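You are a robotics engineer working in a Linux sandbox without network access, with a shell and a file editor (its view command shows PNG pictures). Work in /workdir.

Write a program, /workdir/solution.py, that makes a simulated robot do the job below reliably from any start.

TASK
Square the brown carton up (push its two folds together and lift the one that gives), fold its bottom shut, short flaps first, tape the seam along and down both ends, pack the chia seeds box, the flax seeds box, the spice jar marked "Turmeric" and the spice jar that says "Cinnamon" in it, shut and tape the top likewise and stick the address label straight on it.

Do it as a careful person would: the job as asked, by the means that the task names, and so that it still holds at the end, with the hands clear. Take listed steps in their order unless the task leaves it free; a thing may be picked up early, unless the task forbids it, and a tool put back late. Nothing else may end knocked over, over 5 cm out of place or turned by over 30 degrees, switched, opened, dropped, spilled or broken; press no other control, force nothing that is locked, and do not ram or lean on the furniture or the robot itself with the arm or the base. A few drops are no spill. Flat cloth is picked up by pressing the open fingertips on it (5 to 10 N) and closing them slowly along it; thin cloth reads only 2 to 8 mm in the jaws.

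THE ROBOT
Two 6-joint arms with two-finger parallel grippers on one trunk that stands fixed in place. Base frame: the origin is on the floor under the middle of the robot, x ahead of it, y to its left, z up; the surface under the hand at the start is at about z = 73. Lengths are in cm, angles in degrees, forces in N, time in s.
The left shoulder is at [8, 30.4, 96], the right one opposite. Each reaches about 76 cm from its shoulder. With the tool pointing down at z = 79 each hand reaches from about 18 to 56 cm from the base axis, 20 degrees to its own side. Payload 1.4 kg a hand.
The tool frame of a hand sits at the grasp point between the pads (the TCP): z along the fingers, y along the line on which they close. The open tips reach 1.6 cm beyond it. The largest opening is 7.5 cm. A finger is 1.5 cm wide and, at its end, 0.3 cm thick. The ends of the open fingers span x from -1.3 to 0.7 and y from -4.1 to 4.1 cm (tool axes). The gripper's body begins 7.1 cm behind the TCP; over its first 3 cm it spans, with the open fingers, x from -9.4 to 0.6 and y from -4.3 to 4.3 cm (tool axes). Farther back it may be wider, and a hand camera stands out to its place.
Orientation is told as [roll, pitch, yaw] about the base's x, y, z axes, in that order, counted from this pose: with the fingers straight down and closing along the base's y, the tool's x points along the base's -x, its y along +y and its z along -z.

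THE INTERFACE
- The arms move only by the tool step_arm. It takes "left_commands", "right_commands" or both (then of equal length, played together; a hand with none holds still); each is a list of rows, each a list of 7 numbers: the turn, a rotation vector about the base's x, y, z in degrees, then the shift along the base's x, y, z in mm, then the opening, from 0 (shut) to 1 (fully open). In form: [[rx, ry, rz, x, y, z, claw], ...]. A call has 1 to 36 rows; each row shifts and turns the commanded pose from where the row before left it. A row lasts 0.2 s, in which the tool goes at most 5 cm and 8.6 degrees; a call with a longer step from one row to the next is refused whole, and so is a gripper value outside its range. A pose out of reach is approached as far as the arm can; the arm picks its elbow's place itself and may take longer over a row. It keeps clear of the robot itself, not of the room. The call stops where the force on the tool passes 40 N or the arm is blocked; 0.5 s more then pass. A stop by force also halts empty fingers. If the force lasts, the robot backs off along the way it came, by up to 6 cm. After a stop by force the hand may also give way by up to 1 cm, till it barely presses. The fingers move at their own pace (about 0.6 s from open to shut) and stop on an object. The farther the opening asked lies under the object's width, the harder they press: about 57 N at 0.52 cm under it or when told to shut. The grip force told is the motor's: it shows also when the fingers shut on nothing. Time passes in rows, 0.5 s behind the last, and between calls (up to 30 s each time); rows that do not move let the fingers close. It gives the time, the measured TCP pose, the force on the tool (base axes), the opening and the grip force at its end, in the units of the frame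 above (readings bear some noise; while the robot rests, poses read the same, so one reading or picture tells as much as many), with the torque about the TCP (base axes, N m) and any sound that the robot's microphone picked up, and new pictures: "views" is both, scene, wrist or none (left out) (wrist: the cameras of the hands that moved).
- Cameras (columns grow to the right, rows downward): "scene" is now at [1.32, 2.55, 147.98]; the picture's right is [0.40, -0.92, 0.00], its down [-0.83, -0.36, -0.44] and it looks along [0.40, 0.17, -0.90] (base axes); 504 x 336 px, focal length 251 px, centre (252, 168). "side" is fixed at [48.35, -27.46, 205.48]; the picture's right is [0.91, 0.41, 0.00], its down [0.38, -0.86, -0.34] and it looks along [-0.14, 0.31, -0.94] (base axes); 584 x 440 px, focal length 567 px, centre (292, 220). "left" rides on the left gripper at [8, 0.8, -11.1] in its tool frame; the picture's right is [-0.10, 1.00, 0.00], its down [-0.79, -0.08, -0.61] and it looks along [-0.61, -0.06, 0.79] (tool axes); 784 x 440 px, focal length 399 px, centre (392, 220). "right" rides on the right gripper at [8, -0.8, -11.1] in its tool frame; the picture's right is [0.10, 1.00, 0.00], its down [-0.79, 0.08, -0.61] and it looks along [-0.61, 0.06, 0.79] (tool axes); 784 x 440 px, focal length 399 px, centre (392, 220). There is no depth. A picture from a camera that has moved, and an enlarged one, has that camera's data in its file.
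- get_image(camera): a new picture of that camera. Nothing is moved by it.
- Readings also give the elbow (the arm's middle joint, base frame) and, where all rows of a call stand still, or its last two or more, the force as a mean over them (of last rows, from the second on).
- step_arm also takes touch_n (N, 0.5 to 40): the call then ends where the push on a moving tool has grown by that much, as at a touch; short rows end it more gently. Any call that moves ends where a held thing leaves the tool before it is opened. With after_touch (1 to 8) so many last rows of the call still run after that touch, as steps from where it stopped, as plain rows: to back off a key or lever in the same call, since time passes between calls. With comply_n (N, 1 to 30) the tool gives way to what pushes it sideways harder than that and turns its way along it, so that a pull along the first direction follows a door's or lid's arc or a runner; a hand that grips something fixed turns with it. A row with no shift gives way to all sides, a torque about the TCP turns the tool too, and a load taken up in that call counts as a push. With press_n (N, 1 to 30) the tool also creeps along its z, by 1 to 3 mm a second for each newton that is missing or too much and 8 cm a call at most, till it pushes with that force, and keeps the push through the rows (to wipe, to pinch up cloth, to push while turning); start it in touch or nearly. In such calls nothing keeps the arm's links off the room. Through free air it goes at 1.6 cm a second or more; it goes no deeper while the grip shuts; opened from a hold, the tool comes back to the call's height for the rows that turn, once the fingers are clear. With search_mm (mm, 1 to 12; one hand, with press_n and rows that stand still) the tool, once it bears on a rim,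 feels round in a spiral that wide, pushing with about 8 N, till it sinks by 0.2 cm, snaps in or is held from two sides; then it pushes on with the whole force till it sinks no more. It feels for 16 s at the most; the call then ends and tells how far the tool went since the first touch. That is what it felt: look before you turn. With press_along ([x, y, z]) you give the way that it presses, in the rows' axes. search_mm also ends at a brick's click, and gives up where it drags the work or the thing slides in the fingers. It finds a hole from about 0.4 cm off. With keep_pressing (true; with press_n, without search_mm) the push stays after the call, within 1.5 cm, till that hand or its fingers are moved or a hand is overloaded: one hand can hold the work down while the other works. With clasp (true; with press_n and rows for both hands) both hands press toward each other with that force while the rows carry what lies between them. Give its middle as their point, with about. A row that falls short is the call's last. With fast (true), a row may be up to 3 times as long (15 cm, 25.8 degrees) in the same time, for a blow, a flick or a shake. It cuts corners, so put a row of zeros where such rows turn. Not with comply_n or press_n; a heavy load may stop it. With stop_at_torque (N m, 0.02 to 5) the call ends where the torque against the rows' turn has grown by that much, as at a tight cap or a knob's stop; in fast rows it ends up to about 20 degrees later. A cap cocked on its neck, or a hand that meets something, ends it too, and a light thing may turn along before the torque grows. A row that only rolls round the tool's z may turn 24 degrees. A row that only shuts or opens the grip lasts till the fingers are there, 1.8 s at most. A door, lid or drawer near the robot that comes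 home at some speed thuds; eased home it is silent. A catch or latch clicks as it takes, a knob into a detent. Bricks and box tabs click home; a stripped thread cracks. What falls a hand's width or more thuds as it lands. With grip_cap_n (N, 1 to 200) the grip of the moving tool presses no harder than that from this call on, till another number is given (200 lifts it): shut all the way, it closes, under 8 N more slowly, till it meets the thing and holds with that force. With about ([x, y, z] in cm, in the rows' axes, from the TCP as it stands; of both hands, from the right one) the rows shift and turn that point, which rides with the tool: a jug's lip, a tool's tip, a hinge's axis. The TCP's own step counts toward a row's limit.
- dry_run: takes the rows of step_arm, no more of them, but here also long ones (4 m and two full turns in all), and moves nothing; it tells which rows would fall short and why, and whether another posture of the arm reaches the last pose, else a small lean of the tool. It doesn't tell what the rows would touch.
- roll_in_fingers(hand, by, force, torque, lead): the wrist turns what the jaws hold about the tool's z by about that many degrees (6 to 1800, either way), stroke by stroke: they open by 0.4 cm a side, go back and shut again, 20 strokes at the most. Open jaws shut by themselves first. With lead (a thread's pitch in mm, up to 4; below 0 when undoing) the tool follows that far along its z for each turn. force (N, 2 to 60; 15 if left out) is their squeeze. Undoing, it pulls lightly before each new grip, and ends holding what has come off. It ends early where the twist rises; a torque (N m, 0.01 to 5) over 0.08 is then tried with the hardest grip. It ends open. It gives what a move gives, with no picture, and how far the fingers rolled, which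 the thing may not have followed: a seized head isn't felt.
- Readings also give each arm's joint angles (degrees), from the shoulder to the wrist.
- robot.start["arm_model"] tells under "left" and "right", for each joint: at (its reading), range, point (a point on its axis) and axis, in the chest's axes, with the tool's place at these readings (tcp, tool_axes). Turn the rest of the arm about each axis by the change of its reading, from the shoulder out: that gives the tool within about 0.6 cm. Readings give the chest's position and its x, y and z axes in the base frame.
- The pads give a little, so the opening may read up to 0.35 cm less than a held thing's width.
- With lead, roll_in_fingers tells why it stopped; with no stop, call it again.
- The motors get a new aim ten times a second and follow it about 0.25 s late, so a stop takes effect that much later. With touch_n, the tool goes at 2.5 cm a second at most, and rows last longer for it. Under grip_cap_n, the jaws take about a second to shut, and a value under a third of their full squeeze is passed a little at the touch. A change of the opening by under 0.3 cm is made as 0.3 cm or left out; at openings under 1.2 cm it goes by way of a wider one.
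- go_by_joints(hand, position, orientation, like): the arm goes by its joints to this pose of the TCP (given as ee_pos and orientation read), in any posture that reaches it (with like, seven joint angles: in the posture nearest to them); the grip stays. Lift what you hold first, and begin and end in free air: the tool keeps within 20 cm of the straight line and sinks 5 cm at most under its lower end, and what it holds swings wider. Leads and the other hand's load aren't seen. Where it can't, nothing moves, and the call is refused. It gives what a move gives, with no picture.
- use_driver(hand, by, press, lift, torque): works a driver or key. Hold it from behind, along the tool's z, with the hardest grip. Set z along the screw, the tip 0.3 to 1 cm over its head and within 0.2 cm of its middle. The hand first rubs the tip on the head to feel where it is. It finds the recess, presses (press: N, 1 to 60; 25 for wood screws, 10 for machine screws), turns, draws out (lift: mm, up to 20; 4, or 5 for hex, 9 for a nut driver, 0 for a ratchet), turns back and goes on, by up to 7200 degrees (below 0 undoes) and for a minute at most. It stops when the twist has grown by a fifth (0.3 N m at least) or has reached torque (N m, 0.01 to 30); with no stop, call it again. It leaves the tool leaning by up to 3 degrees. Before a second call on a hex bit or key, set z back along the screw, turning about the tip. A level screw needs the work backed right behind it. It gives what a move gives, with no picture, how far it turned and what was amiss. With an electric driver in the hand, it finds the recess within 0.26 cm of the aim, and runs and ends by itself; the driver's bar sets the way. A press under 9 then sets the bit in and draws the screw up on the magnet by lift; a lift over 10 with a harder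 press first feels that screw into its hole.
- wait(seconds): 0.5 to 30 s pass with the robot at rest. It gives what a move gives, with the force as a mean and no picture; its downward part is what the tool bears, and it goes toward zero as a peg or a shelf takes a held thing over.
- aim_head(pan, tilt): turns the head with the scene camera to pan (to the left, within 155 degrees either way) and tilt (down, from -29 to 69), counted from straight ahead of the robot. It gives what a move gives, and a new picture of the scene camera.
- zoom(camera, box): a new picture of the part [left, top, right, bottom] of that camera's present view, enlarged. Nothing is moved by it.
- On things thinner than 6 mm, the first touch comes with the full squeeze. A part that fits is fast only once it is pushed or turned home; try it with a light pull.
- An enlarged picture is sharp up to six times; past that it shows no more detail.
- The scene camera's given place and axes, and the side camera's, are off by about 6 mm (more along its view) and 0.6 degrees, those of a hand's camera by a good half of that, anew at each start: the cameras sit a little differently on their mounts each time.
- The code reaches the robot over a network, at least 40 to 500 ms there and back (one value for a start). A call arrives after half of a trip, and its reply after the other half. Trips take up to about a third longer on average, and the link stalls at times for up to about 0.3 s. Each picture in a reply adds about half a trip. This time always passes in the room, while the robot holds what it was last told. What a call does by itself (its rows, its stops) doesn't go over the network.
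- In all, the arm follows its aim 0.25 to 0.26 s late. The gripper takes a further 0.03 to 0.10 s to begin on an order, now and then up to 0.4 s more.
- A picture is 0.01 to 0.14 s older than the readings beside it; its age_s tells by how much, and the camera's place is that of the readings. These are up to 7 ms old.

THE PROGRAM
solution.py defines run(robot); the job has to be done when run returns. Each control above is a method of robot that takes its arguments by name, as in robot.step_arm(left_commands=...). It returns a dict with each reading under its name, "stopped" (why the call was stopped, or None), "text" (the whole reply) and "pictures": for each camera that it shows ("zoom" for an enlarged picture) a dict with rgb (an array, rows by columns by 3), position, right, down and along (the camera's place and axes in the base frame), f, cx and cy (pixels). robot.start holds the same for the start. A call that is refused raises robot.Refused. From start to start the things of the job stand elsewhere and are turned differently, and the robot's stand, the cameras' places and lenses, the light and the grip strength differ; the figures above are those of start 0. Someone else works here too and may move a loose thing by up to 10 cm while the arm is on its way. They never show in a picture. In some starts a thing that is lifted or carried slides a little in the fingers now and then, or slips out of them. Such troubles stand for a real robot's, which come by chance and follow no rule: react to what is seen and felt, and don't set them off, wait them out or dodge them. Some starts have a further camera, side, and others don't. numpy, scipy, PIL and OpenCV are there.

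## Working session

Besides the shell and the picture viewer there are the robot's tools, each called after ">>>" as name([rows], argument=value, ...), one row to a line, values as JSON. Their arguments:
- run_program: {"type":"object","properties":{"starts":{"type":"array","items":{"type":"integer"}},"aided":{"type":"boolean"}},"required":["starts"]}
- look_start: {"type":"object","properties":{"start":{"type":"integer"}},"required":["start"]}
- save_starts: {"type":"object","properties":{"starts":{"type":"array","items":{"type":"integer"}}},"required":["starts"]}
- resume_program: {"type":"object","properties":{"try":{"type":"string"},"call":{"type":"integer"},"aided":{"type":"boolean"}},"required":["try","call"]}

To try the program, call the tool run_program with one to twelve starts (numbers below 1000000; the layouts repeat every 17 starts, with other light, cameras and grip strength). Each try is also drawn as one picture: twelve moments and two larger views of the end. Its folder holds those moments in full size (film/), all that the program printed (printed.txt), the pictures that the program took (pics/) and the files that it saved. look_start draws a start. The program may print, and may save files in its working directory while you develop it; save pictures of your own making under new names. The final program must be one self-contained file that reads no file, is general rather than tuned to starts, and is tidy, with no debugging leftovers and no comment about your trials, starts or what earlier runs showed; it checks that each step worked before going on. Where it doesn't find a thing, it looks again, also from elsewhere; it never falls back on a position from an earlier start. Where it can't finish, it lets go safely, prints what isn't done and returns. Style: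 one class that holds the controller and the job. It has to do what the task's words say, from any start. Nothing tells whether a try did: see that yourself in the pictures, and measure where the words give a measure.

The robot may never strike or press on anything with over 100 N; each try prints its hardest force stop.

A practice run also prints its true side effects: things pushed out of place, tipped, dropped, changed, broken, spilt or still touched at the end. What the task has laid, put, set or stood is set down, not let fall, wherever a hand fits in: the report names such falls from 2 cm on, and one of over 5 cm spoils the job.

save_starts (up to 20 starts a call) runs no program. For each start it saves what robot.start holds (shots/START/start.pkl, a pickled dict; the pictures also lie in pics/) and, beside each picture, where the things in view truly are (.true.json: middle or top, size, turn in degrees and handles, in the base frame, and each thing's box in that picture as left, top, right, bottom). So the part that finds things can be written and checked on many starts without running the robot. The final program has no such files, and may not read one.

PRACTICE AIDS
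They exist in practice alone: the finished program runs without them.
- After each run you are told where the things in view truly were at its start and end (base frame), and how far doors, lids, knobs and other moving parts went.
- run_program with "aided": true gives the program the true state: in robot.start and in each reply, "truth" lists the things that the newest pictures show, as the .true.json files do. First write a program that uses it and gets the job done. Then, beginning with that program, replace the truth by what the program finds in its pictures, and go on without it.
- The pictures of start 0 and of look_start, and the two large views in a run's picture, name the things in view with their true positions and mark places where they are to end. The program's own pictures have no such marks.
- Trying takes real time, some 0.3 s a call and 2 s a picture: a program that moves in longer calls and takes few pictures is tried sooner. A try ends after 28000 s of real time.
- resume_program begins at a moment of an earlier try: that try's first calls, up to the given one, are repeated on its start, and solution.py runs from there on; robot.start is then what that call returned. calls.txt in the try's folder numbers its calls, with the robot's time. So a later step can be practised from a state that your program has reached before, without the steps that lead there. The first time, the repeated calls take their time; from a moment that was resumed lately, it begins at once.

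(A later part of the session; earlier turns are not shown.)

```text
truly, parts that move: brown carton left wall turns from 90 (shut) to 0 (open) degrees: 2 at the start, 2 to 135 on the way, 89.5 at the end; brown carton left bottom flap turns from 90 (shut) to 0 (open) degrees: 0 at the start, 0 to 107.8 on the way, 89.6 at the end; brown carton front bottom flap turns from 90 (shut) to 0 (open) degrees: 0 at the start, -1.3 to 90.4 on the way, 90 at the end; brown carton left top flap turns from 90 (shut) to 0 (open) degrees: 0 at the start, 0 to 97.9 on the way, 89.9 at the end; brown carton front top flap turns from 90 (shut) to 0 (open) degrees: 0 at the start, -10 to 90.4 on the way, 90.2 at the end; brown carton back wall turns from 90 (shut) to 0 (open) degrees: 178 at the start, 45 to 178 on the way, 90.5 at the end; brown carton back bottom flap turns from 90 (shut) to 0 (open) degrees: 0 at the start, -13.8 to 90.4 on the way, 90 at the end; brown carton back top flap turns from 90 (shut) to 0 (open) degrees: 0 at the start, 0 to 90.4 on the way, 90.2 at the end
The carton is packed, taped and labelled.

start 280: the program ran to its end; ended at 1561 s after 560 calls; force stops 0; side effects: none; picture: runs/152_start280/film.png
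truly, at the start (base frame, cm): brown carton middle [35.7, -22.0, 73.2], turned -91.0 degrees; chia seeds box middle [35.7, 9.2, 77.2], turned -81.0 degrees; brown carton inside top [31.5, -22.0, 79.8], turned -91.0 degrees; flax seeds box middle [36.6, -1.5, 77.2], turned -90.0 degrees; spice jar middle [27.2, 8.2, 77.0], turned -75.0 degrees; spice jar middle [28.2, -2.2, 77.0], turned -93.0 degrees; address label middle [46.2, 4.9, 81.0], turned -85.0 degrees; lid middle [27.2, 8.2, 79.9], turned -75.0 degrees; lid middle [28.2, -2.2, 79.9], turned -93.0 degrees; brown carton left wall middle [35.7, -19.5, 73.8], turned to 2.0 degrees (shut 90.0, open 0.0); brown carton left bottom flap middle [28.0, -19.4, 73.8], turned to 0.0 degrees (shut 90.0, open 0.0); brown carton front bottom flap middle [27.5, -21.9, 73.2], turned to 0.0 degrees (shut 90.0, open 0.0); brown carton left top flap middle [43.4, -19.6, 73.8], turned to 0.0 degrees (shut 90.0, open 0.0); brown carton front top flap middle [43.8, -22.1, 73.2], turned to 0.0 degrees (shut 90.0, open 0.0); parcel parts tray middle [40.1, 4.4, 73.4], turned -85.0 degrees; brown carton back wall middle [35.5, -35.0, 74.0], turned to 178.0 degrees (shut 90.0, open 0.0)
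truly, at the end (base frame, cm): brown carton middle [52.2, -17.5, 78.0], turned -50.0 degrees; chia seeds box middle [50.8, -22.7, 77.4], turned -141.0 degrees; brown carton inside top [47.1, -21.8, 73.8], turned -50.0 degrees; flax seeds box middle [46.7, -17.7, 77.4], turned -140.0 degrees; spice jar middle [46.6, -26.4, 77.2], turned -85.0 degrees; spice jar middle [42.3, -21.7, 77.2], turned -114.0 degrees; address label middle [49.0, -19.4, 83.0], turned -138.0 degrees; red tape gun middle [37.6, -64.7, 76.4], turned 6.0 degrees; parcel fittings tray middle [38.0, -64.1, 73.4], turned -90.0 degrees; brown carton back wall middle [42.0, -26.1, 78.0], turned to 90.4 degrees (shut 90.0, open 0.0); brown carton back top flap middle [44.5, -24.0, 82.8], turned to 90.2 degrees (shut 90.0, open 0.0); lid middle [46.6, -26.4, 80.2], turned -85.0 degrees; lid middle [42.3, -21.8, 80.2], turned -114.0 degrees
truly, parts that move: brown carton left wall turns from 90 (shut) to 0 (open) degrees: 2 at the start, 2 to 135 on the way, 89.6 at the end; brown carton left bottom flap turns from 90 (shut) to 0 (open) degrees: 0 at the start, 0 to 108.6 on the way, 89.6 at the end; brown carton front bottom flap turns from 90 (shut) to 0 (open) degrees: 0 at the start, -0.3 to 90.4 on the way, 90 at the end; brown carton left top flap turns from 90 (shut) to 0 (open) degrees: 0 at the start, 0 to 99.9 on the way, 89.9 at the end; brown carton front top flap turns from 90 (shut) to 0 (open) degrees: 0 at the start, -12.1 to 90.4 on the way, 90.3 at the end; brown carton back wall turns from 90 (shut) to 0 (open) degrees: 178 at the start, 45 to 178 on the way, 90.4 at the end; brown carton back bottom flap turns from 90 (shut) to 0 (open) degrees: 0 at the start, -13.9 to 90.4 on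 the way, 90 at the end; brown carton back top flap turns from 90 (shut) to 0 (open) degrees: 0 at the start, 0 to 90.4 on the way, 90.2 at the end
The carton is packed, taped and labelled.

start 281: the program ran to its end; ended at 1534 s after 593 calls; force stops 0; side effects: none; picture: runs/152_start281/film.png
truly, at the start (base frame, cm): brown carton middle [42.8, -20.7, 73.2], turned -42.0 degrees; chia seeds box middle [34.0, 11.9, 77.2], turned 4.0 degrees; brown carton inside top [40.0, -23.9, 79.8], turned -42.0 degrees; flax seeds box middle [44.7, 11.9, 77.2], turned -5.0 degrees; spice jar middle [34.3, 3.4, 77.0], turned 10.0 degrees; spice jar middle [44.8, 3.4, 77.0], turned -8.0 degrees; address label middle [39.2, 22.0, 81.0], turned 0.0 degrees; lid middle [34.3, 3.4, 79.9], turned 10.0 degrees; brown carton left bottom flap middle [35.7, -24.8, 73.8], turned to 0.0 degrees (shut 90.0, open 0.0); brown carton left wall middle [41.0, -19.0, 73.8], turned to 2.0 degrees (shut 90.0, open 0.0); label feeder middle [39.2, 25.8, 77.2], turned 0.0 degrees; brown carton front bottom flap middle [37.3, -26.7, 73.2], turned to 0.0 degrees (shut 90.0, open 0.0); brown carton left top flap middle [46.2, -13.3, 73.8], turned to 0.0 degrees (shut 90.0, open 0.0); lid middle [44.8, 3.4, 79.9], turned -8.0 degrees; brown carton front top flap middle [48.3, -14.7, 73.2], turned to 0.0 degrees (shut 90.0, open 0.0); brown carton back bottom flap middle [46.9, -35.5, 74.0], turned to 0.0 degrees (shut 90.0, open 0.0)
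truly, at the end (base frame, cm): chia seeds box middle [50.3, -20.0, 77.4], turned 42.0 degrees; brown carton inside top [46.3, -19.3, 73.8], turned -49.0 degrees; flax seeds box middle [45.9, -15.3, 77.4], turned 41.0 degrees; spice jar middle [45.7, -24.0, 77.2], turned 7.0 degrees; spice jar middle [42.0, -19.4, 77.2], turned 51.0 degrees; address label middle [48.3, -16.8, 83.0], turned -138.0 degrees; red tape gun middle [42.6, -55.7, 76.4], turned 2.0 degrees; parcel fittings tray middle [43.2, -56.3, 73.4], turned -88.0 degrees; label feeder middle [39.2, 25.8, 77.2], turned 0.0 degrees; brown carton back wall middle [41.3, -23.7, 78.0], turned to 90.3 degrees (shut 90.0, open 0.0); brown carton back top flap middle [43.8, -21.6, 82.8], turned to 90.2 degrees (shut 90.0, open 0.0)
truly, parts that move: brown carton left bottom flap turns from 90 (shut) to 0 (open) degrees: 0 at the start, 0 to 107.9 on the way, 89.6 at the end; brown carton left wall turns from 90 (shut) to 0 (open) degrees: 2 at the start, 2 to 135 on the way, 89.7 at the end; brown carton front bottom flap turns from 90 (shut) to 0 (open) degrees: 0 at the start, -0.7 to 90.4 on the way, 90 at the end; brown carton left top flap turns from 90 (shut) to 0 (open) degrees: 0 at the start, 0 to 100.1 on the way, 89.9 at the end; brown carton front top flap turns from 90 (shut) to 0 (open) degrees: 0 at the start, -9.8 to 90.4 on the way, 90.2 at the end; brown carton back bottom flap turns from 90 (shut) to 0 (open) degrees: 0 at the start, -12.4 to 90.4 on the way, 90 at the end; brown carton back wall turns from 90 (shut) to 0 (open) degrees: 178 at the start, 45 to 178 on the way, 90.3 at the end; brown carton back top flap turns from 90 (shut) to 0 (open) degrees: 0 at the start, -0.1 to 90.4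 on the way, 90.2 at the end
The carton is packed, taped and labelled.

start 282: the program ran to its end; ended at 1579 s after 579 calls; force stops 0; side effects: none; picture: runs/152_start282/film.png
truly, at the start (base frame, cm): brown carton middle [40.4, -20.5, 73.2], turned -105.0 degrees; chia seeds box middle [41.2, 14.2, 77.2], turned -85.0 degrees; brown carton inside top [36.4, -19.4, 79.8], turned -105.0 degrees; flax seeds box middle [41.4, 3.5, 77.2], turned -94.0 degrees; spice jar middle [32.7, 13.8, 77.0], turned -79.0 degrees; spice jar middle [32.9, 3.3, 77.0], turned -97.0 degrees; address label middle [51.4, 9.2, 81.0], turned -89.0 degrees; brown carton left bottom flap middle [33.6, -16.0, 73.8], turned to 0.0 degrees (shut 90.0, open 0.0); brown carton front bottom flap middle [32.6, -18.3, 73.2], turned to 0.0 degrees (shut 90.0, open 0.0); lid middle [32.9, 3.3, 79.9], turned -97.0 degrees; brown carton left wall middle [41.1, -18.1, 73.8], turned to 2.0 degrees (shut 90.0, open 0.0); brown carton back bottom flap middle [29.1, -30.9, 74.0], turned to 0.0 degrees (shut 90.0, open 0.0); brown carton back wall middle [37.0, -33.0, 74.0], turned to 178.0 degrees (shut 90.0, open 0.0); brown carton left top flap middle [48.6, -20.2, 73.8], turned to 0.0 degrees (shut 90.0, open 0.0); brown carton front top flap middle [48.3, -22.7, 73.2], turned to 0.0 degrees (shut 90.0, open 0.0); lid middle [32.7, 13.8, 79.9], turned -79.0 degrees
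truly, at the end (base frame, cm): brown carton middle [51.5, -15.2, 78.0], turned -51.0 degrees; chia seeds box middle [50.0, -20.1, 77.4], turned -141.0 degrees; brown carton inside top [46.3, -19.4, 73.8], turned -51.0 degrees; flax seeds box middle [46.0, -15.8, 77.4], turned 38.0 degrees; spice jar middle [45.5, -24.0, 77.2], turned 155.0 degrees; spice jar middle [41.6, -18.9, 77.2], turned -115.0 degrees; address label middle [48.5, -17.2, 83.0], turned -142.0 degrees; red tape gun middle [44.0, -58.2, 76.4], turned 1.0 degrees; parcel fittings tray middle [44.2, -58.4, 73.4], turned -88.0 degrees; brown carton back wall middle [41.1, -23.6, 78.0], turned to 90.3 degrees (shut 90.0, open 0.0); brown carton back top flap middle [43.7, -21.5, 82.8], turned to 90.2 degrees (shut 90.0, open 0.0); lid middle [45.5, -23.9, 80.2], turned 155.0 degrees
truly, parts that move: brown carton left bottom flap turns from 90 (shut) to 0 (open) degrees: 0 at the start, 0 to 110.9 on the way, 89.6 at the end; brown carton front bottom flap turns from 90 (shut) to 0 (open) degrees: 0 at the start, -0.4 to 90.4 on the way, 90 at the end; brown carton left wall turns from 90 (shut) to 0 (open) degrees: 2 at the start, 2 to 135 on the way, 89.7 at the end; brown carton back bottom flap turns from 90 (shut) to 0 (open) degrees: 0 at the start, -12.9 to 90.4 on the way, 90 at the end; brown carton back wall turns from 90 (shut) to 0 (open) degrees: 178 at the start, 45 to 178 on the way, 90.3 at the end; brown carton left top flap turns from 90 (shut) to 0 (open) degrees: 0 at the start, 0 to 98.5 on the way, 89.9 at the end; brown carton front top flap turns from 90 (shut) to 0 (open) degrees: 0 at the start, -11.6 to 90.4 on the way, 90.2 at the end; brown carton back top flap turns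 from 90 (shut) to 0 (open) degrees: 0 at the start, 0 to 90.4 on the way, 90.2 at the end
The carton is packed, taped and labelled.

start 283: the program ran to its end; ended at 886 s after 346 calls; force stops 1, the hardest at 44 N; side effects: kit carton back bottom is still touched; kit carton left bottom is still touched; picture: runs/152_start283/film.png
truly, at the start (base frame, cm): brown carton middle [41.4, -8.6, 73.2], turned -72.0 degrees; chia seeds box middle [46.1, 31.5, 77.2], turned -137.0 degrees; brown carton inside top [37.4, -9.9, 79.8], turned -72.0 degrees; flax seeds box middle [37.8, 24.7, 77.2], turned -146.0 degrees; spice jar middle [40.5, 37.9, 77.0], turned -131.0 degrees; spice jar middle [32.4, 31.3, 77.0], turned -149.0 degrees; address label middle [48.4, 20.4, 81.0], turned -141.0 degrees; lid middle [32.4, 31.3, 79.9], turned -149.0 degrees; lid middle [40.5, 37.9, 79.9], turned -131.0 degrees; brown carton left bottom flap middle [33.2, -8.5, 73.8], turned to 0.0 degrees (shut 90.0, open 0.0); brown carton front bottom flap middle [33.6, -11.0, 73.2], turned to 0.0 degrees (shut 90.0, open 0.0); parcel parts tray middle [44.6, 25.1, 73.4], turned -141.0 degrees; brown carton left wall middle [40.6, -6.2, 73.8], turned to 2.0 degrees (shut 90.0, open 0.0); label feeder middle [50.8, 17.4, 77.2], turned -141.0 degrees; brown carton left top flap middle [48.0, -3.8, 73.8], turned to 0.0 degrees (shut 90.0, open 0.0); brown carton back bottom flap middle [37.5, -23.4, 74.0], turned to 0.0 degrees (shut 90.0, open 0.0)
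truly, at the end (base frame, cm): brown carton middle [35.1, 50.9, 96.0], turned 64.0 degrees; chia seeds box middle [41.1, 35.4, 75.3], turned -117.0 degrees; brown carton inside top [28.5, 55.1, 97.0], turned 64.0 degrees; flax seeds box middle [37.8, 24.7, 77.2], turned -146.0 degrees; spice jar middle [36.2, 48.8, 75.2], turned 76.0 degrees; spice jar middle [32.4, 31.3, 77.0], turned -149.0 degrees; address label middle [48.4, 20.4, 81.0], turned -141.0 degrees; brown carton back bottom flap middle [23.5, 58.6, 97.8], turned to 29.2 degrees (shut 90.0, open 0.0); brown carton left bottom flap middle [26.6, 51.3, 100.9], turned to 90.3 degrees (shut 90.0, open 0.0); brown carton back wall middle [22.6, 53.5, 91.9], turned to 91.2 degrees (shut 90.0, open 0.0); brown carton left wall middle [25.8, 45.9, 99.9], turned to 88.8 degrees (shut 90.0, open 0.0); brown carton front bottom flap middle [32.2, 56.3, 100.2], turned to 47.8 degrees (shut 90.0, open 0.0); brown carton right bottom flap middle [30.4, 59.5, 93.4], turned to 85.3 degrees (shut 90.0, open 0.0); brown carton back top flap middle [23.4, 47.7, 86.2], turned to 1.4 degrees (shut 90.0, open 0.0); brown carton left top flap middle [26.4, 40.5, 94.5], turned to 0.6 degrees (shut 90.0, open 0.0); brown carton front top flap middle [35.7, 45.2, 90.3], turned to 1.3 degrees (shut 90.0, open 0.0)
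truly, parts that move: brown carton left bottom flap turns from 90 (shut) to 0 (open) degrees: 0 at the start, -0.2 to 130.4 on the way, 90.3 at the end; brown carton front bottom flap turns from 90 (shut) to 0 (open) degrees: 0 at the start, -0.5 to 90.4 on the way, 47.8 at the end; brown carton left wall turns from 90 (shut) to 0 (open) degrees: 2 at the start, 2 to 135 on the way, 88.8 at the end; brown carton left top flap turns from 90 (shut) to 0 (open) degrees: 0 at the start, 0 to 0.7 on the way, 0.6 at the end; brown carton back bottom flap turns from 90 (shut) to 0 (open) degrees: 0 at the start, -13.6 to 74.7 on the way, 29.2 at the end; brown carton front top flap turns from 90 (shut) to 0 (open) degrees: 0 at the start, -0.1 to 1.5 on the way, 1.3 at the end; brown carton back wall turns from 90 (shut) to 0 (open) degrees: 178 at the start, 45 to 178 on the way, 91.2 at the end; brown carton back top flap turns from 90 (shut) to 0 (open) degrees: 0 at the start, -5.8 to 1.5 on the way, 1.4 at the end
Setback: the roller got stuck.
Setback: the roller got stuck.
Setback: an arm was stopped: stopped in row 4 (left hand): the held thing left the tool; the commanded pose is now the measured one.
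Setback: an arm was stopped: stopped in row 5 (left hand): the held thing left the tool; the commanded pose is now the measured one.
Setback: an arm was stopped: stopped in row 1 (right hand): the force on the tool passed its limit at 44 N (the readings are from after the stop); the commanded pose is now the measured one.
Gave up: an arm was stopped: stopped in row 1 (right hand): the force on the tool passed its limit at 44 N (the readings are from after the stop); the commanded pose is now the measured one. Not done: tape the bottom, tip the carton over, stand the carton upright, pack the chia seeds box, pack the flax seeds box, pack the turmeric jar, pack the cinnamon jar, fold the short top flaps, fold the long top flaps, tape the top, stick the label on, put the tape gun back, take the hands away

start 284: the program ran to its end; ended at 1656 s after 588 calls; force stops 0; side effects: none; picture: runs/152_start284/film.png
truly, at the start (base frame, cm): brown carton middle [40.8, -10.3, 73.2], turned 5.0 degrees; chia seeds box middle [40.4, 27.9, 77.2], turned -20.0 degrees; brown carton inside top [41.2, -14.5, 79.8], turned 5.0 degrees; flax seeds box middle [50.2, 23.5, 77.2], turned -29.0 degrees; spice jar middle [37.2, 20.0, 77.0], turned -14.0 degrees; spice jar middle [46.8, 15.8, 77.0], turned -32.0 degrees; address label middle [49.3, 35.0, 81.0], turned -24.0 degrees; brown carton left top flap middle [37.7, -2.8, 73.8], turned to 0.0 degrees (shut 90.0, open 0.0); brown carton left wall middle [38.3, -10.5, 73.8], turned to 2.0 degrees (shut 90.0, open 0.0); brown carton front top flap middle [40.1, -2.2, 73.2], turned to 0.0 degrees (shut 90.0, open 0.0); brown carton left bottom flap middle [39.0, -18.3, 73.8], turned to 0.0 degrees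 (shut 90.0, open 0.0); lid middle [37.2, 20.0, 79.9], turned -14.0 degrees; brown carton front bottom flap middle [41.5, -18.4, 73.2], turned to 0.0 degrees (shut 90.0, open 0.0); lid middle [46.8, 15.8, 79.9], turned -32.0 degrees; brown carton back top flap middle [53.1, -1.1, 74.0], turned to 0.0 degrees (shut 90.0, open 0.0); brown carton back wall middle [53.8, -9.2, 74.0], turned to 178.0 degrees (shut 90.0, open 0.0)
truly, at the end (base frame, cm): chia seeds box middle [51.2, -19.4, 77.4], turned 43.0 degrees; brown carton inside top [47.1, -18.7, 73.8], turned -48.0 degrees; flax seeds box middle [46.8, -14.5, 77.4], turned 42.0 degrees; spice jar middle [47.1, -23.5, 77.2], turned 44.0 degrees; spice jar middle [42.8, -18.5, 77.2], turned 21.0 degrees; address label middle [49.2, -16.3, 83.0], turned -139.0 degrees; red tape gun middle [42.9, -46.9, 76.4], turned 3.0 degrees; parcel fittings tray middle [43.1, -47.3, 73.4], turned -87.0 degrees; label feeder middle [50.8, 38.5, 77.2], turned -24.0 degrees; brown carton back wall middle [42.2, -23.2, 78.0], turned to 90.4 degrees (shut 90.0, open 0.0); brown carton back top flap middle [44.6, -21.0, 82.8], turned to 90.2 degrees (shut 90.0, open 0.0)
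truly, parts that move: brown carton left top flap turns from 90 (shut) to 0 (open) degrees: 0 at the start, 0 to 99.9 on the way, 89.9 at the end; brown carton left wall turns from 90 (shut) to 0 (open) degrees: 2 at the start, 2 to 135 on the way, 89.6 at the end; brown carton front top flap turns from 90 (shut) to 0 (open) degrees: 0 at the start, -9.3 to 90.4 on the way, 90.2 at the end; brown carton left bottom flap turns from 90 (shut) to 0 (open) degrees: 0 at the start, -0.4 to 105.5 on the way, 89.6 at the end; brown carton front bottom flap turns from 90 (shut) to 0 (open) degrees: 0 at the start, -0.4 to 90.4 on the way, 90 at the end; brown carton back top flap turns from 90 (shut) to 0 (open) degrees: 0 at the start, 0 to 90.4 on the way, 90.2 at the end; brown carton back wall turns from 90 (shut) to 0 (open) degrees: 178 at the start, 45 to 178 on the way, 90.4 at the end; brown carton back bottom flap turns from 90 (shut) to 0 (open) degrees: 0 at the start, -13.2 to 90.4 on the way, 90 at the end
The carton is packed, taped and labelled.
```

```bash
cd /workdir; python3 -c "
from PIL import Image; import glob
W=Image.new('RGB',(1512,504))
for i,r in enumerate((273,276)):
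    f=sorted(glob.glob(f'runs/152_start{r}/pics/*.png'), key=lambda p:int(p.split('/')[-1].split('_')[0])); print([p.split('/')[-1] for p in f[-45:]])
    print(sorted(glob.glob(f'runs/152_start{r}/film/*')))
"; cat src/j_tape.py
```

```text
['411_left.png', '412_zoom.png', '431_zoom.png', '435_left.png', '436_zoom.png', '447_zoom.png', '448_zoom.png', '449_zoom.png', '450_zoom.png', '451_zoom.png', '452_zoom.png', '453_zoom.png', '454_zoom.png', '455_zoom.png', '456_zoom.png', '461_zoom.png', '462_zoom.png', '463_zoom.png', '464_zoom.png', '465_zoom.png', '466_zoom.png', '467_zoom.png', '468_zoom.png', '469_zoom.png', '470_zoom.png', '474_zoom.png', '475_zoom.png', '476_zoom.png', '477_zoom.png', '478_zoom.png', '479_zoom.png', '480_zoom.png', '481_zoom.png', '482_zoom.png', '483_zoom.png', '487_zoom.png', '488_zoom.png', '489_zoom.png', '490_zoom.png', '491_zoom.png', '492_zoom.png', '493_zoom.png', '495_zoom.png', '496_zoom.png', '497_zoom.png']
['runs/152_start273/film/00_0s.png', 'runs/152_start273/film/01_45s.png', 'runs/152_start273/film/02_86s.png', 'runs/152_start273/film/03_124s.png', 'runs/152_start273/film/04_188s.png', 'runs/152_start273/film/05_284s.png', 'runs/152_start273/film/06_419s.png', 'runs/152_start273/film/07_592s.png', 'runs/152_start273/film/08_816s.png', 'runs/152_start273/film/09_964s.png', 'runs/152_start273/film/10_1138s.png', 'runs/152_start273/film/11_1289s.png']
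['505_zoom.png', '508_left.png', '509_zoom.png', '527_right.png', '528_zoom.png', '540_zoom.png', '541_zoom.png', '542_zoom.png', '543_zoom.png', '544_zoom.png', '545_zoom.png', '546_zoom.png', '547_zoom.png', '548_zoom.png', '549_zoom.png', '553_zoom.png', '554_zoom.png', '555_zoom.png', '556_zoom.png', '557_zoom.png', '558_zoom.png', '559_zoom.png', '560_zoom.png', '561_zoom.png', '562_zoom.png', '567_zoom.png', '568_zoom.png', '569_zoom.png', '570_zoom.png', '571_zoom.png', '572_zoom.png', '573_zoom.png', '574_zoom.png', '575_zoom.png', '576_zoom.png', '580_zoom.png', '581_zoom.png', '582_zoom.png', '583_zoom.png', '584_zoom.png', '585_zoom.png', '586_zoom.png', '587_zoom.png', '588_zoom.png', '589_zoom.png']
['runs/152_start276/film/00_0s.png', 'runs/152_start276/film/01_40s.png', 'runs/152_start276/film/02_86s.png', 'runs/152_start276/film/03_145s.png', 'runs/152_start276/film/04_230s.png', 'runs/152_start276/film/05_335s.png', 'runs/152_start276/film/06_486s.png', 'runs/152_start276/film/07_669s.png', 'runs/152_start276/film/08_922s.png', 'runs/152_start276/film/09_1083s.png', 'runs/152_start276/film/10_1268s.png', 'runs/152_start276/film/11_1457s.png']

    # ------------------------------------------------------------ taping

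    def roller_way(self, path):
        """Waypoints for the gun. A row has the roller's place along the seam and over it, the tilt and the push."""
        along, over, tilt, push_along, push_up = np.array(path, float).T
        top, held = carton_top(self.carton), self.load['right']['frame']
        frames = (top @ shift(np.outer(along, X) + np.outer(over, Z)) @ turn(Y, tilt) @ pose(np.column_stack([-Z, X, -Y]))
                  @ shift(-ROLLER) @ np.linalg.inv(held))
        pushes = np.outer(push_along, top[:3, 0]) + np.outer(push_up, Z)
        return [pushing(frame, push, apply(held, ROLLER)) for frame, push in zip(frames, pushes)]

    def roller_place(self):
        """Where the roller is along the seam, across it and over it."""
        return apply(np.linalg.inv(carton_top(self.carton)) @ self.hand_pose('right') @ self.load['right']['frame'], ROLLER)

    def gun_sweep(self, way):
        """The balls that the right arm and the gun pass through on a way."""
        centres, radii = self.along('right', np.array([frame for frame, _ in way]))
        return centres.reshape(-1, 3), np.tile(radii, len(way))

    def hold_long_flaps(self, other):
        """Presses both long flaps shut with the left fingers near the seam's left end. Returns their pose."""
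        angles, openings = np.array([45, 60, 75, 90]), [7.5, 7.5, 6.8, 4.9, 3.8, 3.4]
        heights = np.r_[9, 6, 4.6 * cos(angles) + .1]
        lean, side = grid([35, 45, 55], [1, -1])
        grips = tool(np.outer(sin(lean), X) - np.outer(cos(lean), Z), -np.outer(side, X), np.zeros(3))
        aside = 3.2 * (sin(self.carton['upper'][NEAR]) - sin(self.carton['upper'][FAR]))
        tips = np.column_stack([np.full(6, -5), aside * np.array([1, 1, 1, .5, 0, 0]), heights])
        way = self.choose('hold the long flaps', 'left', carton_top(self.carton) @ shift(tips) @ grips[:, None],
                          self.obstacles(['carton']), abs(lean - 45) / 20, opening=np.array(openings), other=other)
        self.travel('left', way[0], FULL_OPENING, hold=0)
        self.move('left', way[1], step=1.2)
        for frame, angle, opening in zip(way[2:], angles, openings[2:]):
            self.move('left', pushing(frame, -16 * sin(angle) * Z), opening=opening)
        picture = self.look(corners(slab(carton_top(self.carton), (LENGTH, WIDTH, FLAP))))
        if any(flute_angle(picture, self.carton, wall, .055) is not None for wall in (NEAR, FAR)):
            raise Trouble('the long flaps did not shut')
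        self.carton, = self.with_flaps([90], NEAR, FAR)
        return way[-1]

    def hold_edge(self, gun_way):
        """Moves the left fingertips from the seam to the far edge of the carton's top, and presses there. Returns their pose."""
        place, lean, heading, roll = grid([-6, -2, 2, 6], [30, 45, 58], [-90, -65, -40, -15, 10], [0, 45, -45, 90, -90, 180])
        ahead = np.column_stack([cos(heading), sin(heading), 0 * heading])
        grips = tool(ahead * sin(lean)[:, None] - np.outer(cos(lean), Z), -ahead, np.outer(place, X) + (WIDTH / 2 - .9) * Y)
        ways = carton_top(self.carton) @ shift([(0, 0, 3.5), (0, 0, .3)]) @ (grips @ turn(Z, roll))[:, None]
        cost = abs(lean - 30) / 40 + abs(place) / 15 + abs(sin(roll)) / 5

        def both_ways(index):
            return {'left': [pushing(ways[index, 1], -16 * Z)] * len(gun_way) + [ways[index, 0]], 'right': gun_way}

        above, down = self.choose('steady the carton', 'left', ways, self.obstacles(), cost, both_ways,
                                  opening=0, tips=4, other=self.gun_sweep(gun_way))
        seam = self.aim['left'][0]
        self.move('left', seam, shift(3.5 * Z) @ seam)
        self.travel('left', above, 0, hold=0)
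        self.move('left', down, pushing(down, -16 * Z), step=1)
        return down

    def roll_tape(self, path, backing=None, leeway=2.8, **options):
        """Leads the roller along a path, against the left hand's hold if given. Returns what was heard."""
        ways = {'right': self.roller_way(path)}
        if backing is not None:
            along = carton_top(self.carton)[:3, 0]
            ways['left'] = [pushing(backing, -16 * Z - .7 * row[3] * along) for row in path]
        self.heard = ''
        self.follow(ways, **{'step': .6, 'hold': 2, **options})
        self.note('roll', self.roller_place(), self.heard.replace('heard:', '')[:24])
        if np.linalg.norm(self.roller_place()[::2] - path[-1][:2]) > leeway:
            raise Trouble('the roller got stuck')
        return self.heard

    def tape_right_end(self, backing):
        """Rolls up the right end wall and over its edge. Returns where along the seam it has felt that wall."""
        end, on = ROLLER_END, ROLLER_RADIUS
        for low in -4.1, -3.3:
            self.roll_tape([(end + 2, low, 5, 0, 0)], step=1.5)
            sounds = self.roll_tape([(end, low, 5, 0, 0), (end, low, 5, -5, 0)], backing, hold=3)
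            wall = self.roller_place()[0] - .3
            sounds += self.roll_tape([(end, -.6, 5, -5, 0)], backing)
            wall = max(wall, self.roller_place()[0])
            clear = max(wall, end) + .7
            self.roll_tape([(wall, -.6, 5, 0, 0), (clear, -.6, 5, 0, 0)], backing, step=.8)
            if 'rip' in sounds and 'snap' not in sounds:
                break
        for inside in wall - 2.7, wall - 4:
            self.roll_tape([(clear, 2, 5, 0, 0), (inside, 2, 5, 0, 0), (inside, on - .7, 5, 0, 0)], step=.8)
            if self.roller_place()[0] < wall - 2:
                break
        self.roll_tape([(inside - 1, on, 5, 0, -6)])
        if self.roller_place()[2] < .1:
            raise Trouble('the roller slipped off the edge')
        return wall

    def tape_seam(self):
        """Runs tape up the right end wall, along the seam and down the left end wall, and cuts it there."""
        end, on, low = ROLLER_END, ROLLER_RADIUS, -4.5
        start = [(end + 2, -4, 5, 0, 0), (end, -4, 5, -5, 0), (end + .7, 2, 5, 0, 0), (end - 3, on, 5, 0, -6)]
        along = [(1, on, 0, 0, -6), (-4, on, -20, 0, -6), (-7, on, -45, 0, -6), (-8.3, on, -58, 0, -5)]
        down = [(-end, -1.2, -58, 0, 0), (-end, -1.2, -58, 5, 0), (-end, low, -58, 5, 0)]
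        cut = [(-end, low, tilt, 5, 0) for tilt in (-38, -31, -24, -17)]
        away = [(-end - 3, low + 1, -38, 0, 0), (-end - 3, 4, -38, 0, 0)]

        def over(beyond):
            return [(-8.5, 1.6, -58, 0, 0), (beyond, 1.6, -58, 0, 0), (beyond, -1.2, -58, 0, 0)]

        self.travel('right', self.roller_way([(end + 5.5, -3, 5, 0, 0)])[0][0], hold=3)
        self.measure_gun()
        backing = self.hold_long_flaps(self.gun_sweep(self.roller_way(start + along[:1])))
        beyond = min(self.tape_right_end(backing) - 2 * end - .4, -end - .6)
        self.roll_tape(along[:1])
        level = self.roller_place()[2]
        backing = self.hold_edge(self.roller_way(along + over(beyond - 1) + down + cut[:2] + away))
        self.roll_tape(along[1:], backing, leeway=5)
        if self.roller_place()[2] > level - 1.5:  # else it has rolled over the edge by itself
            for farther in 0, 1:
                self.roll_tape(over(beyond - farther)[farther:], backing)
                if self.roller_place()[2] < level - .9:
                    break
            sunk = np.array([0, np.clip(self.roller_place()[2] - level + 2.1, 0, 1.2), 0, 0, 0])
            self.roll_tape(np.array([over(beyond - farther)[-1], *down[:2]]) - sunk, backing, hold=3)
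        self.roll_tape(down[2:], backing)
        for row in cut:
            if 'snap' in self.roll_tape([row], backing):
                break
        self.roll_tape([(*row[:3], 0, 0), *away], backing, step=1.5, hold=0)
        self.move('left', backing, shift(4 * Z) @ backing, hold=0)
        self.park('left')

    def tape_contrast(self, picture, along, heights):
        """How much more points in the plane of the seam show the colour of tape than the board to their sides does."""
        def blueness(across):
            points = apply(carton_top(self.carton), np.column_stack(grid(along, across, heights)))
            return tones(sample(picture['rgb'], project(picture, points)[None])[0])[:, 1]

        self.note('tape', np.median(blueness([-5, 5])) - np.percentile(blueness([-.8, .8]), [50, 70]))
        return np.median(blueness([-5, 5])) - blueness([-.8, .8])

    def is_taped(self):
        """Whether the flaps lie shut and tape shows on the seam and on both end walls, as far as these can be seen."""
        if self.carton['upper'][[NEAR, FAR]].min() < 78:
            return False
        top, end = carton_top(self.carton), LENGTH / 2 + BOARD
        self.clear_view(corners(slab(top, (LENGTH + 2, WIDTH, 0))))
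        picture = self.look(corners(box(top, (-12, -8, -6), (12, 8, 0))), 4)
        seam, left_tail = (np.linspace(-8, 8, 17), [-.3]), ([-end], np.linspace(-1.2, -3.6, 5))
        if not all(np.mean(self.tape_contrast(picture, *part) > .3) > .7 for part in (seam, left_tail)):
            return False
        right_tail = apply(top, (end, 0, -3))
        picture = self.glance('right', right_tail, unit(top[:3, 0] + .6 * Z))
        edge_on = unit(picture['position'] - right_tail) @ top[:3, 0] < .2
        return edge_on or np.median(self.tape_contrast(picture, [end], np.linspace(-1.2, -3, 5))) > .15

    def tape_shut(self):
        """Tapes the seam, lays the gun down and looks whether the tape holds the flaps."""
        if not self.is_taped():
            self.shut_long_flaps()
            self.fetch_gun()
            self.tape_seam()
            self.lay_gun(self.gun_rest)
            self.check_carton(*self.with_flaps([42], NEAR, FAR), skew=0, flaps=(6, 0, 6, 0))
            if not self.is_taped():
                raise Trouble('the tape does not hold the seam')
        self.carton = dict(self.carton, upper=np.full(4, 90.), taped=True)
```

View /workdir/runs/152_start283/film.png

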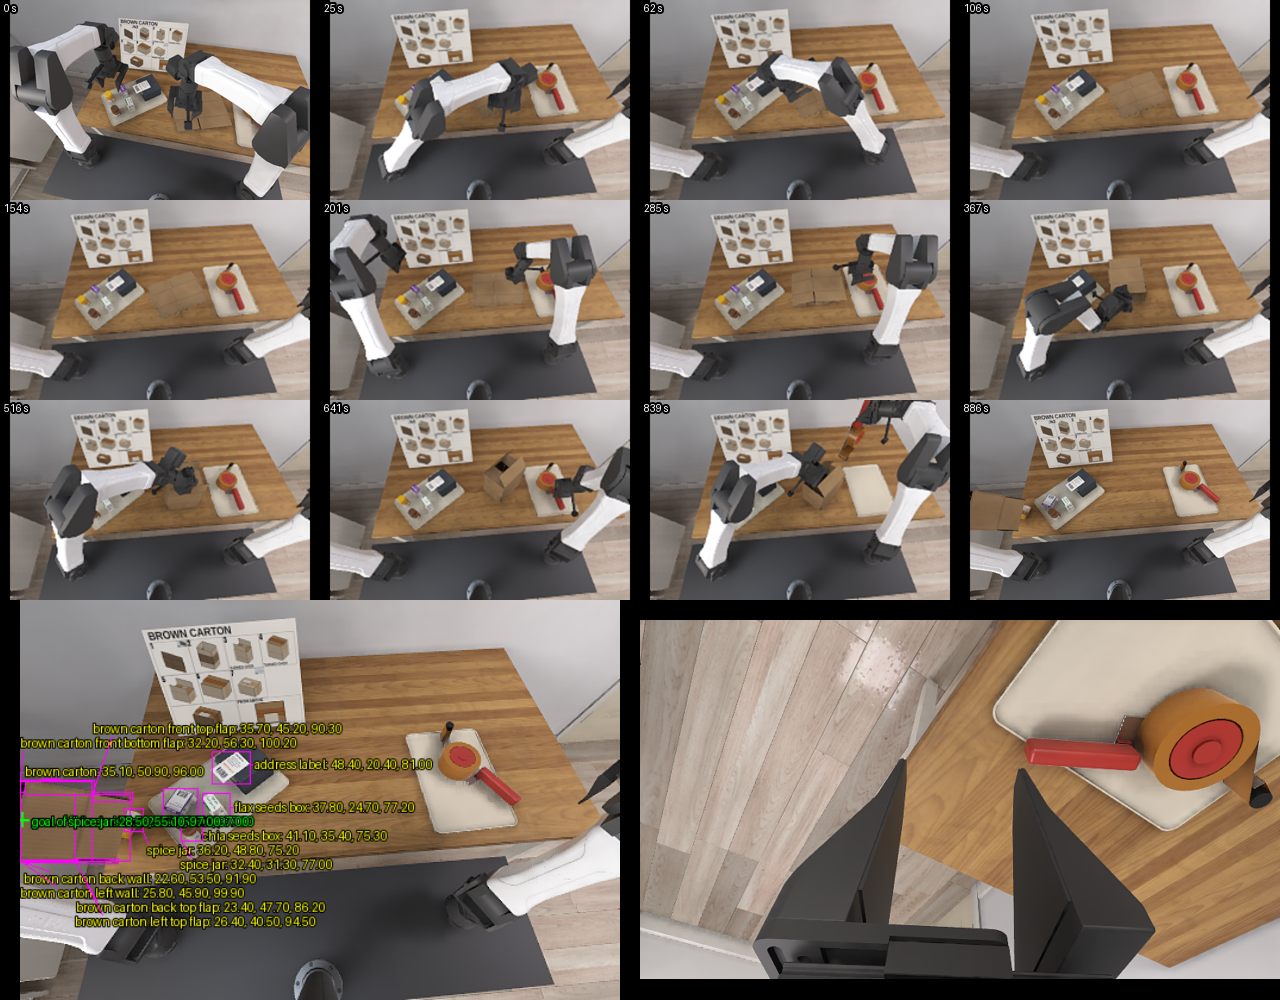

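```bash
cd /workdir && sed -n 236,346p runs/152_start283/calls.txt | awk '{printf "%s %s %s; ", $1,$2,substr($4,1,4)}'; echo; ls runs/152_start283/pics/*.png | xargs -n1 basename | sort -n | tail -48 | tr '\n' ' '; cat S.py | head -60; cat src/i_fold.py
```

```text
236 645.6 step; 237 648.6 step; 238 649.5 step; 239 651.5 step; 240 652.9 step; 241 652.9 zoom; 242 653.0 zoom; 243 653.2 zoom; 244 653.3 zoom; 245 661.4 step; 246 661.4 zoom; 247 664.1 step; 248 666.3 step; 249 668.6 step; 250 674.1 step; 251 679.5 step; 252 679.6 zoom; 253 681.3 step; 254 687.5 step; 255 688.9 step; 256 690.9 step; 257 692.2 step; 258 693.4 step; 259 694.3 step; 260 694.4 zoom; 261 696.0 step; 262 698.6 step; 263 700.8 step; 264 703.3 step; 265 704.7 step; 266 707.3 step; 267 709.2 step; 268 711.8 step; 269 715.5 step; 270 720.1 step; 271 722.6 step; 272 724.7 step; 273 726.9 step; 274 732.9 step; 275 737.4 step; 276 741.7 step; 277 744.7 step; 278 745.7 step; 279 747.4 step; 280 748.8 step; 281 753.0 step; 282 753.0 zoom; 283 753.1 zoom; 284 753.2 zoom; 285 753.3 zoom; 286 753.4 zoom; 287 753.6 zoom; 288 759.5 zoom; 289 759.6 zoom; 290 759.7 zoom; 291 759.9 zoom; 292 773.1 dry_; 293 774.3 step; 294 779.4 step; 295 779.5 zoom; 296 781.3 step; 297 784.1 step; 298 789.1 step; 299 789.8 step; 300 791.2 step; 301 792.4 step; 302 797.1 step; 303 801.5 step; 304 801.6 zoom; 305 801.7 zoom; 306 803.3 zoom; 307 803.4 zoom; 308 803.5 zoom; 309 803.6 zoom; 310 808.7 step; 311 808.7 zoom; 312 811.4 step; 313 813.6 step; 314 816.0 step; 315 820.8 step; 316 825.6 step; 317 825.6 zoom; 318 827.4 step; 319 833.6 step; 320 835.0 step; 321 836.9 step; 322 838.1 step; 323 839.3 step; 324 840.2 step; 325 840.3 zoom; 326 841.9 step; 327 844.5 step; 328 847.1 step; 329 848.9 step; 330 849.7 go_b; 331 850.6 step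; 332 852.7 step; 333 853.4 go_b; 334 854.6 step; 335 856.8 step; 336 862.5 step; 337 867.3 step; 338 871.9 step; 339 874.8 step; 340 875.8 step; 341 876.6 step; 342 877.4 go_b; 343 878.5 step; 344 880.6 step; 345 881.8 step; 346 886.2 step; 
156_zoom.png 162_zoom.png 173_zoom.png 177_zoom.png 188_zoom.png 193_zoom.png 204_zoom.png 209_zoom.png 217_zoom.png 221_zoom.png 230_zoom.png 231_zoom.png 239_zoom.png 252_zoom.png 256_zoom.png 267_zoom.png 268_zoom.png 269_zoom.png 270_zoom.png 271_zoom.png 274_zoom.png 284_zoom.png 285_zoom.png 286_zoom.png 287_zoom.png 289_zoom.png 296_zoom.png 304_zoom.png 327_zoom.png 328_zoom.png 329_zoom.png 331_zoom.png 332_zoom.png 333_zoom.png 334_zoom.png 335_zoom.png 336_zoom.png 337_zoom.png 341_zoom.png 351_zoom.png 352_zoom.png 353_zoom.png 354_zoom.png 355_zoom.png 356_zoom.png 358_zoom.png 364_zoom.png 373_zoom.png """from S import * : the program's code for offline work"""
import glob as _g, sys as _s
_src=''.join(open(f).read() for f in sorted(_g.glob('/workdir/src/[a-y]_*.py')))+'\n\nSTATE=None\n'+open('/workdir/dev/wrap.py').read()
open('/tmp/S_src.py','w').write(_src)
exec(compile(_src,'/tmp/S_src.py','exec'))
import glob, json, os, sys
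from PIL import Image
def loadpic(f):
    d=json.load(open(f.replace('.png','.json')))
    d={k:(np.array(v) if isinstance(v,list) else v) for k,v in d.items()}
    d['rgb']=np.array(Image.open(f).convert('RGB')); return d
def sheet(ims,cols,scale=1,out='/workdir/view/a.png'):
    ims=[cv2.resize(i,None,fx=scale,fy=scale,interpolation=cv2.INTER_AREA if scale<1 else cv2.INTER_CUBIC) for i in ims]
    ims=[i if i.ndim==3 else np.dstack([i]*3) for i in ims]
    h=max(i.shape[0] for i in ims); w=max(i.shape[1] for i in ims); rows=-(-len(ims)//cols)
    M=np.zeros((h*rows,w*cols,3),np.uint8)
    for k,i in enumerate(ims): M[k//cols*h:k//cols*h+i.shape[0],k%cols*w:k%cols*w+i.shape[1]]=i
    Image.fromarray(M).save(out)
def label(im,t): 
    im=np.ascontiguousarray(im); cv2.putText(im,str(t),(3,22),0,.8,(0,0,0),4); cv2.putText(im,str(t),(3,22),0,.8,(255,255,0),2); return im
if os.path.exists('/workdir/view/a.png'): os.remove('/workdir/view/a.png')
def truth(s):
    T={}
    for f in glob.glob(f'/workdir/shots/{s%17}/pics/*.true.json'):
        for t in json.load(open(f))['things']:
            if t not in T.setdefault(t['name'],[]) and all(t.get('centre')!=u.get('centre') for u in T[t['name']]): T[t['name']].append(t)
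    return T
def latest(s,name): return fetch(sorted(glob.glob(f'/workdir/runs/*_start{s}/{name}.pkl'))[-1])
def draw(pic,model,values,im=None,col=(0,255,255),crop=3):
    im=pic['rgb'].copy() if im is None else im; edges,solids=model(np.array(values,float))
    P=np.concatenate([np.linspace(a,b,max(2,int(np.linalg.norm(b-a)/.45))) for a,b in edges])
    P=P[~hidden(pic['position'],P,solids+pic.get('solids',[]),pic.get('balls'))]; uv=project(pic,P)
    for u,v in uv:
        if 0<=u<im.shape[1]-1 and 0<=v<im.shape[0]-1: im[int(round(v)),int(round(u))]=col; 
    if crop is None: return im
    m=crop*pic['f']/80; lo=np.maximum(uv.min(0)-m,0).astype(int); hi=(uv.max(0)+m).astype(int)
    return im[lo[1]:hi[1],lo[0]:hi[0]]
class Still:
    def __init__(s,start): s.start=pickle.load(open(f'/workdir/shots/{start%17}/start.pkl','rb'))
def mosaic(run, numbers, b=None):
    """stitches stored zoom tiles (picture numbers) as photo() does"""
    T=[loadpic(f'/workdir/runs/{run}/pics/{n:03d}_zoom.png') for n in numbers]
    cx=max(t['cx'] for t in T); cy=max(t['cy'] for t in T); h,w=T[0]['rgb'].shape[:2]
    O=[(int(round(cx-t['cx'])),int(round(cy-t['cy']))) for t in T]
    im=np.full((max(o[1] for o in O)+h,max(o[0] for o in O)+w,3),np.nan,np.float32)
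    for t,(l,u) in zip(T,O):
        part=t['rgb'].astype(np.float32); win=im[u:u+h,l:l+w]; sh=(win.max(-1)<245)&(part.max(-1)<245)
        win[:]=part*win[sh].sum(0)/part[sh].sum(0) if sh.sum()>50 else part
    im*=min(1.6,235/np.percentile(im,99.5)); p=dict(T[0],rgb=im.clip(0,255).astype(np.uint8),cx=cx,cy=cy)
    return seen_from(p,camera_pose(p)@b.head_error) if b else p
def bot(run, call):
    b=Dev(Still(0)); d=fetch(glob.glob(f'/workdir/runs/{run}/st_{call:04d}*')[0]); b.__dict__.update(d); return b

    # ------------------------------------------------------------ folding the flaps

    def with_flaps(self, angles, *walls):
        """The carton's states with these upper flaps at each of the angles."""
        chosen = np.isin(range(4), walls)
        return [dict(self.carton, upper=np.where(chosen, angle, self.carton['upper'])) for angle in angles]

    def fold_short_flaps(self, limit):
        """Pushes both short flaps in at once, so that the pushes cancel, as far as the limit allows."""
        first = self.carton['upper'][[RIGHT, LEFT]].min()
        pushed = np.linspace(first, limit, 10)
        angles = np.r_[first - 25, first - 25, pushed, np.linspace(limit, .55 * limit, 4)[1:], .55 * limit]
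        lifts = np.r_[5, np.zeros(len(angles) - 2), 7]
        panels = moving_panels(self.with_flaps(np.maximum(angles, first), RIGHT, LEFT))
        lean, slant, roll = grid([20, 28, 35, 45], [-.1, .15, .35], [0, 30, -30, 60, -60, 90, -90, 180])
        ways, pushes, other = {}, {}, ()
        for hand, wall in ('left', LEFT), ('right', RIGHT):
            flaps = flap_frame(self.carton, wall, angles)
            inwards = wall_frames(self.carton)[wall][:3, 1]
            along = np.outer(sin(lean), inwards) - np.outer(cos(lean), Z) + np.outer(slant, self.carton['frame'][:3, 1])
            tips = apply(flaps, (0, -.7, 5.3)) + np.outer(lifts, Z)
            grips = tool(along, -inwards, np.zeros(3)) @ turn(Z, roll)
            ways[hand] = self.choose('fold the short flaps', hand, shift(tips) @ grips[:, None],
                                     self.obstacles(['carton']) + list(panels.values()),
                                     abs(lean - 35) / 40 + abs(slant - .15) + abs(sin(roll)) / 2, opening=0, tips=8, other=other)
            other = self.along(hand, ways[hand], 0)
            forces = 4.5 * np.minimum((pushed - first) / 20, 1)[:, None] * flaps[2:12, :3, 1]
            pushes[hand] = [pushing(frame, force) for frame, force in zip(ways[hand][2:], forces)]
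        for hand, way in ways.items():
            self.travel(hand, way[0], 0, hold=0)
        self.confirm_carton()
        self.follow({hand: way[1:2] for hand, way in ways.items()}, step=1.5)
        self.follow(pushes, step=.8)
        self.call('wait', seconds=8)
        self.follow({hand: way[12:] for hand, way in ways.items()}, step=1.5)
        self.carton, = self.with_flaps([.63 * limit], RIGHT, LEFT)

    def hold_short_flaps(self):
        """Presses both short flaps down with the open right fingers, on the near side of the seam. Returns the way out."""
        across, lean, side = grid([-1.6, -2.2, -2.8], [10, 16, 22, 28], [1, -1])
        grips = tool(np.outer(sin(lean), Y) - np.outer(cos(lean), Z), np.outer(side, Y), np.outer(across, Y))
        ways = carton_top(self.carton) @ shift(np.outer([9, 4, 2, -.6], Z)) @ grips[:, None]
        panels = carton_panels(self.with_flaps([120], RIGHT, LEFT)[0])
        way = self.choose('hold the short flaps', 'right', ways, self.obstacles(['carton']) + list(panels.values()),
                          abs(across + 2.8) + abs(lean - 22) / 20, opening=FULL_OPENING, tips=2, other=())
        self.park('left')
        self.travel('right', way[0], FULL_OPENING, hold=0)
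        self.move('right', way[1], way[2], pushing(way[3], -7 * Z), step=.8, hold=2)
        self.carton, = self.with_flaps([92], RIGHT, LEFT)
        return way[2::-1]

    def turn_flap(self, hand, wall, ways, rating, cost, gap, torque):
        """Pinches a flap and turns it about its crease, on which the hand presses; it is held a while to take the bend."""
        crease = flap_frame(self.carton, wall, 0)

        def turns(way):
            at = apply(np.linalg.inv(way[2]) @ crease, apply(np.linalg.inv(crease), way[2][:3, 3])[0] * X)
            return [pushing(frame, -down * Z, at, -share * torque * crease[:3, 0])
                    for frame, down, share in zip(way[2:], [6] * 6 + [3, 0], [0] + [1] * 5 + [.4, 0])]

        way = ways[self.best('fold a flap', rating, cost, lambda k: {hand: [*ways[k], *turns(ways[k])]})]
        self.take_flap(hand, way, gap)
        self.move(hand, *turns(way)[:6])
        self.call('wait', seconds=6)
        self.move(hand, *turns(way)[6:])
        self.leave_flap(hand, way)

    def tuck_short_flap(self, wall):
        """Bends a short flap in between the long ones, where it keeps the open tube from shearing."""
        states = self.with_flaps(np.r_[np.linspace(self.carton['upper'][wall], 52, 6), 42, 30], wall)
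        ways, rating, along, depth, lean = self.flap_grips('right', wall, states, 3.2)
        self.turn_flap('right', wall, ways, rating, abs(along) / 20 + depth / 5 + abs(lean) / 200, 3.2, 24)
        self.carton = states[-1]

    def spread_long_flap(self, wall):
        """Bends a long flap outwards a little; while it leans in, its ends bar the way of the short ones."""
        states = self.with_flaps(np.r_[np.linspace(self.carton['upper'][wall], -24, 6), -15, -6], wall)
        ways, rating, along, depth, _ = self.flap_grips('left', wall, states, 2.6)
        self.turn_flap('left', wall, ways, rating, abs(along) / 20 + depth / 5, 2.6, -30)
        self.carton = states[-1]

    def fold_long_flap(self, wall):
        """Takes a long flap by its left end and turns it down."""
        first = self.carton['upper'][wall]
        gap = 3.2 if first < 20 else 2.4
        states = [dict(state, upper=np.maximum(state['upper'], (-90, 105, -90, 105)))
                  for state in self.with_flaps(np.r_[np.linspace(first, 75, 6), 60, 45], wall)]
        ways, rating, along, depth, lean = self.flap_grips('left', wall, states, gap, brush=.3)
        rating = np.where((abs(along) > 5) & (along * lean < 0), rating, -1)
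        if self.carton['upper'][(wall + 2) % 4] < 20:
            cost = depth / 8 - abs(along) / 2 - abs(lean) / 15  # keeps the gripper's body beyond the other flap's end
        else:
            cost = depth / 4 + abs(abs(along) - 7) / 10 + abs(abs(lean) - 62) / 60
        self.turn_flap('left', wall, ways, rating, cost, gap, 35)
        self.carton, = self.with_flaps([42], wall)

    def shut_short_flaps(self):
        """Folds both short flaps until they stay bent in far enough for the long ones to go over them."""
        for _ in range(8):
            if self.carton['upper'][[RIGHT, LEFT]].min() > 48:
                return
            if abs(wrap(yaw_of(self.carton['frame']) + 87, 180)) > 22:
                self.place_carton(*self.free_place(*FOLDING_PLACE))
            self.face_carton(-90)
            upright = [wall for wall in (RIGHT, LEFT) if self.carton['upper'][wall] < 16]
            leaning = [wall for wall in (NEAR, FAR) if self.carton['upper'][wall] > (1.5 if self.whim else 3.7)]
            if upright and leaning:
                self.spread_long_flap(leaning[0])
            elif upright and self.carton['lower'].min() < 80:
                self.tuck_short_flap(upright[0])
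            else:
                self.fold_short_flaps(102)
            self.check_carton(flaps=(4, 12, 4, 12))
        raise Trouble('the short flaps do not stay in')

    def shut_long_flaps(self):
        """Turns the carton for taping and folds the long flaps over the short ones."""
        for _ in range(7):
            self.place_carton(*self.free_place(*TAPING_PLACE))
            near, right, far, left = self.carton['upper']
            if min(near, far) > 28 and near + far > 68:
                return
            if min(right, left) < 72 and max(near, far) < 20:
                way_out = self.hold_short_flaps()
                self.fold_long_flap(FAR)
                self.move('right', *way_out)
            else:
                self.fold_long_flap(NEAR if near < far else FAR)
            self.check_carton(flaps=(5, 6, 5, 6))
        raise Trouble('the long flaps do not stay in')
```

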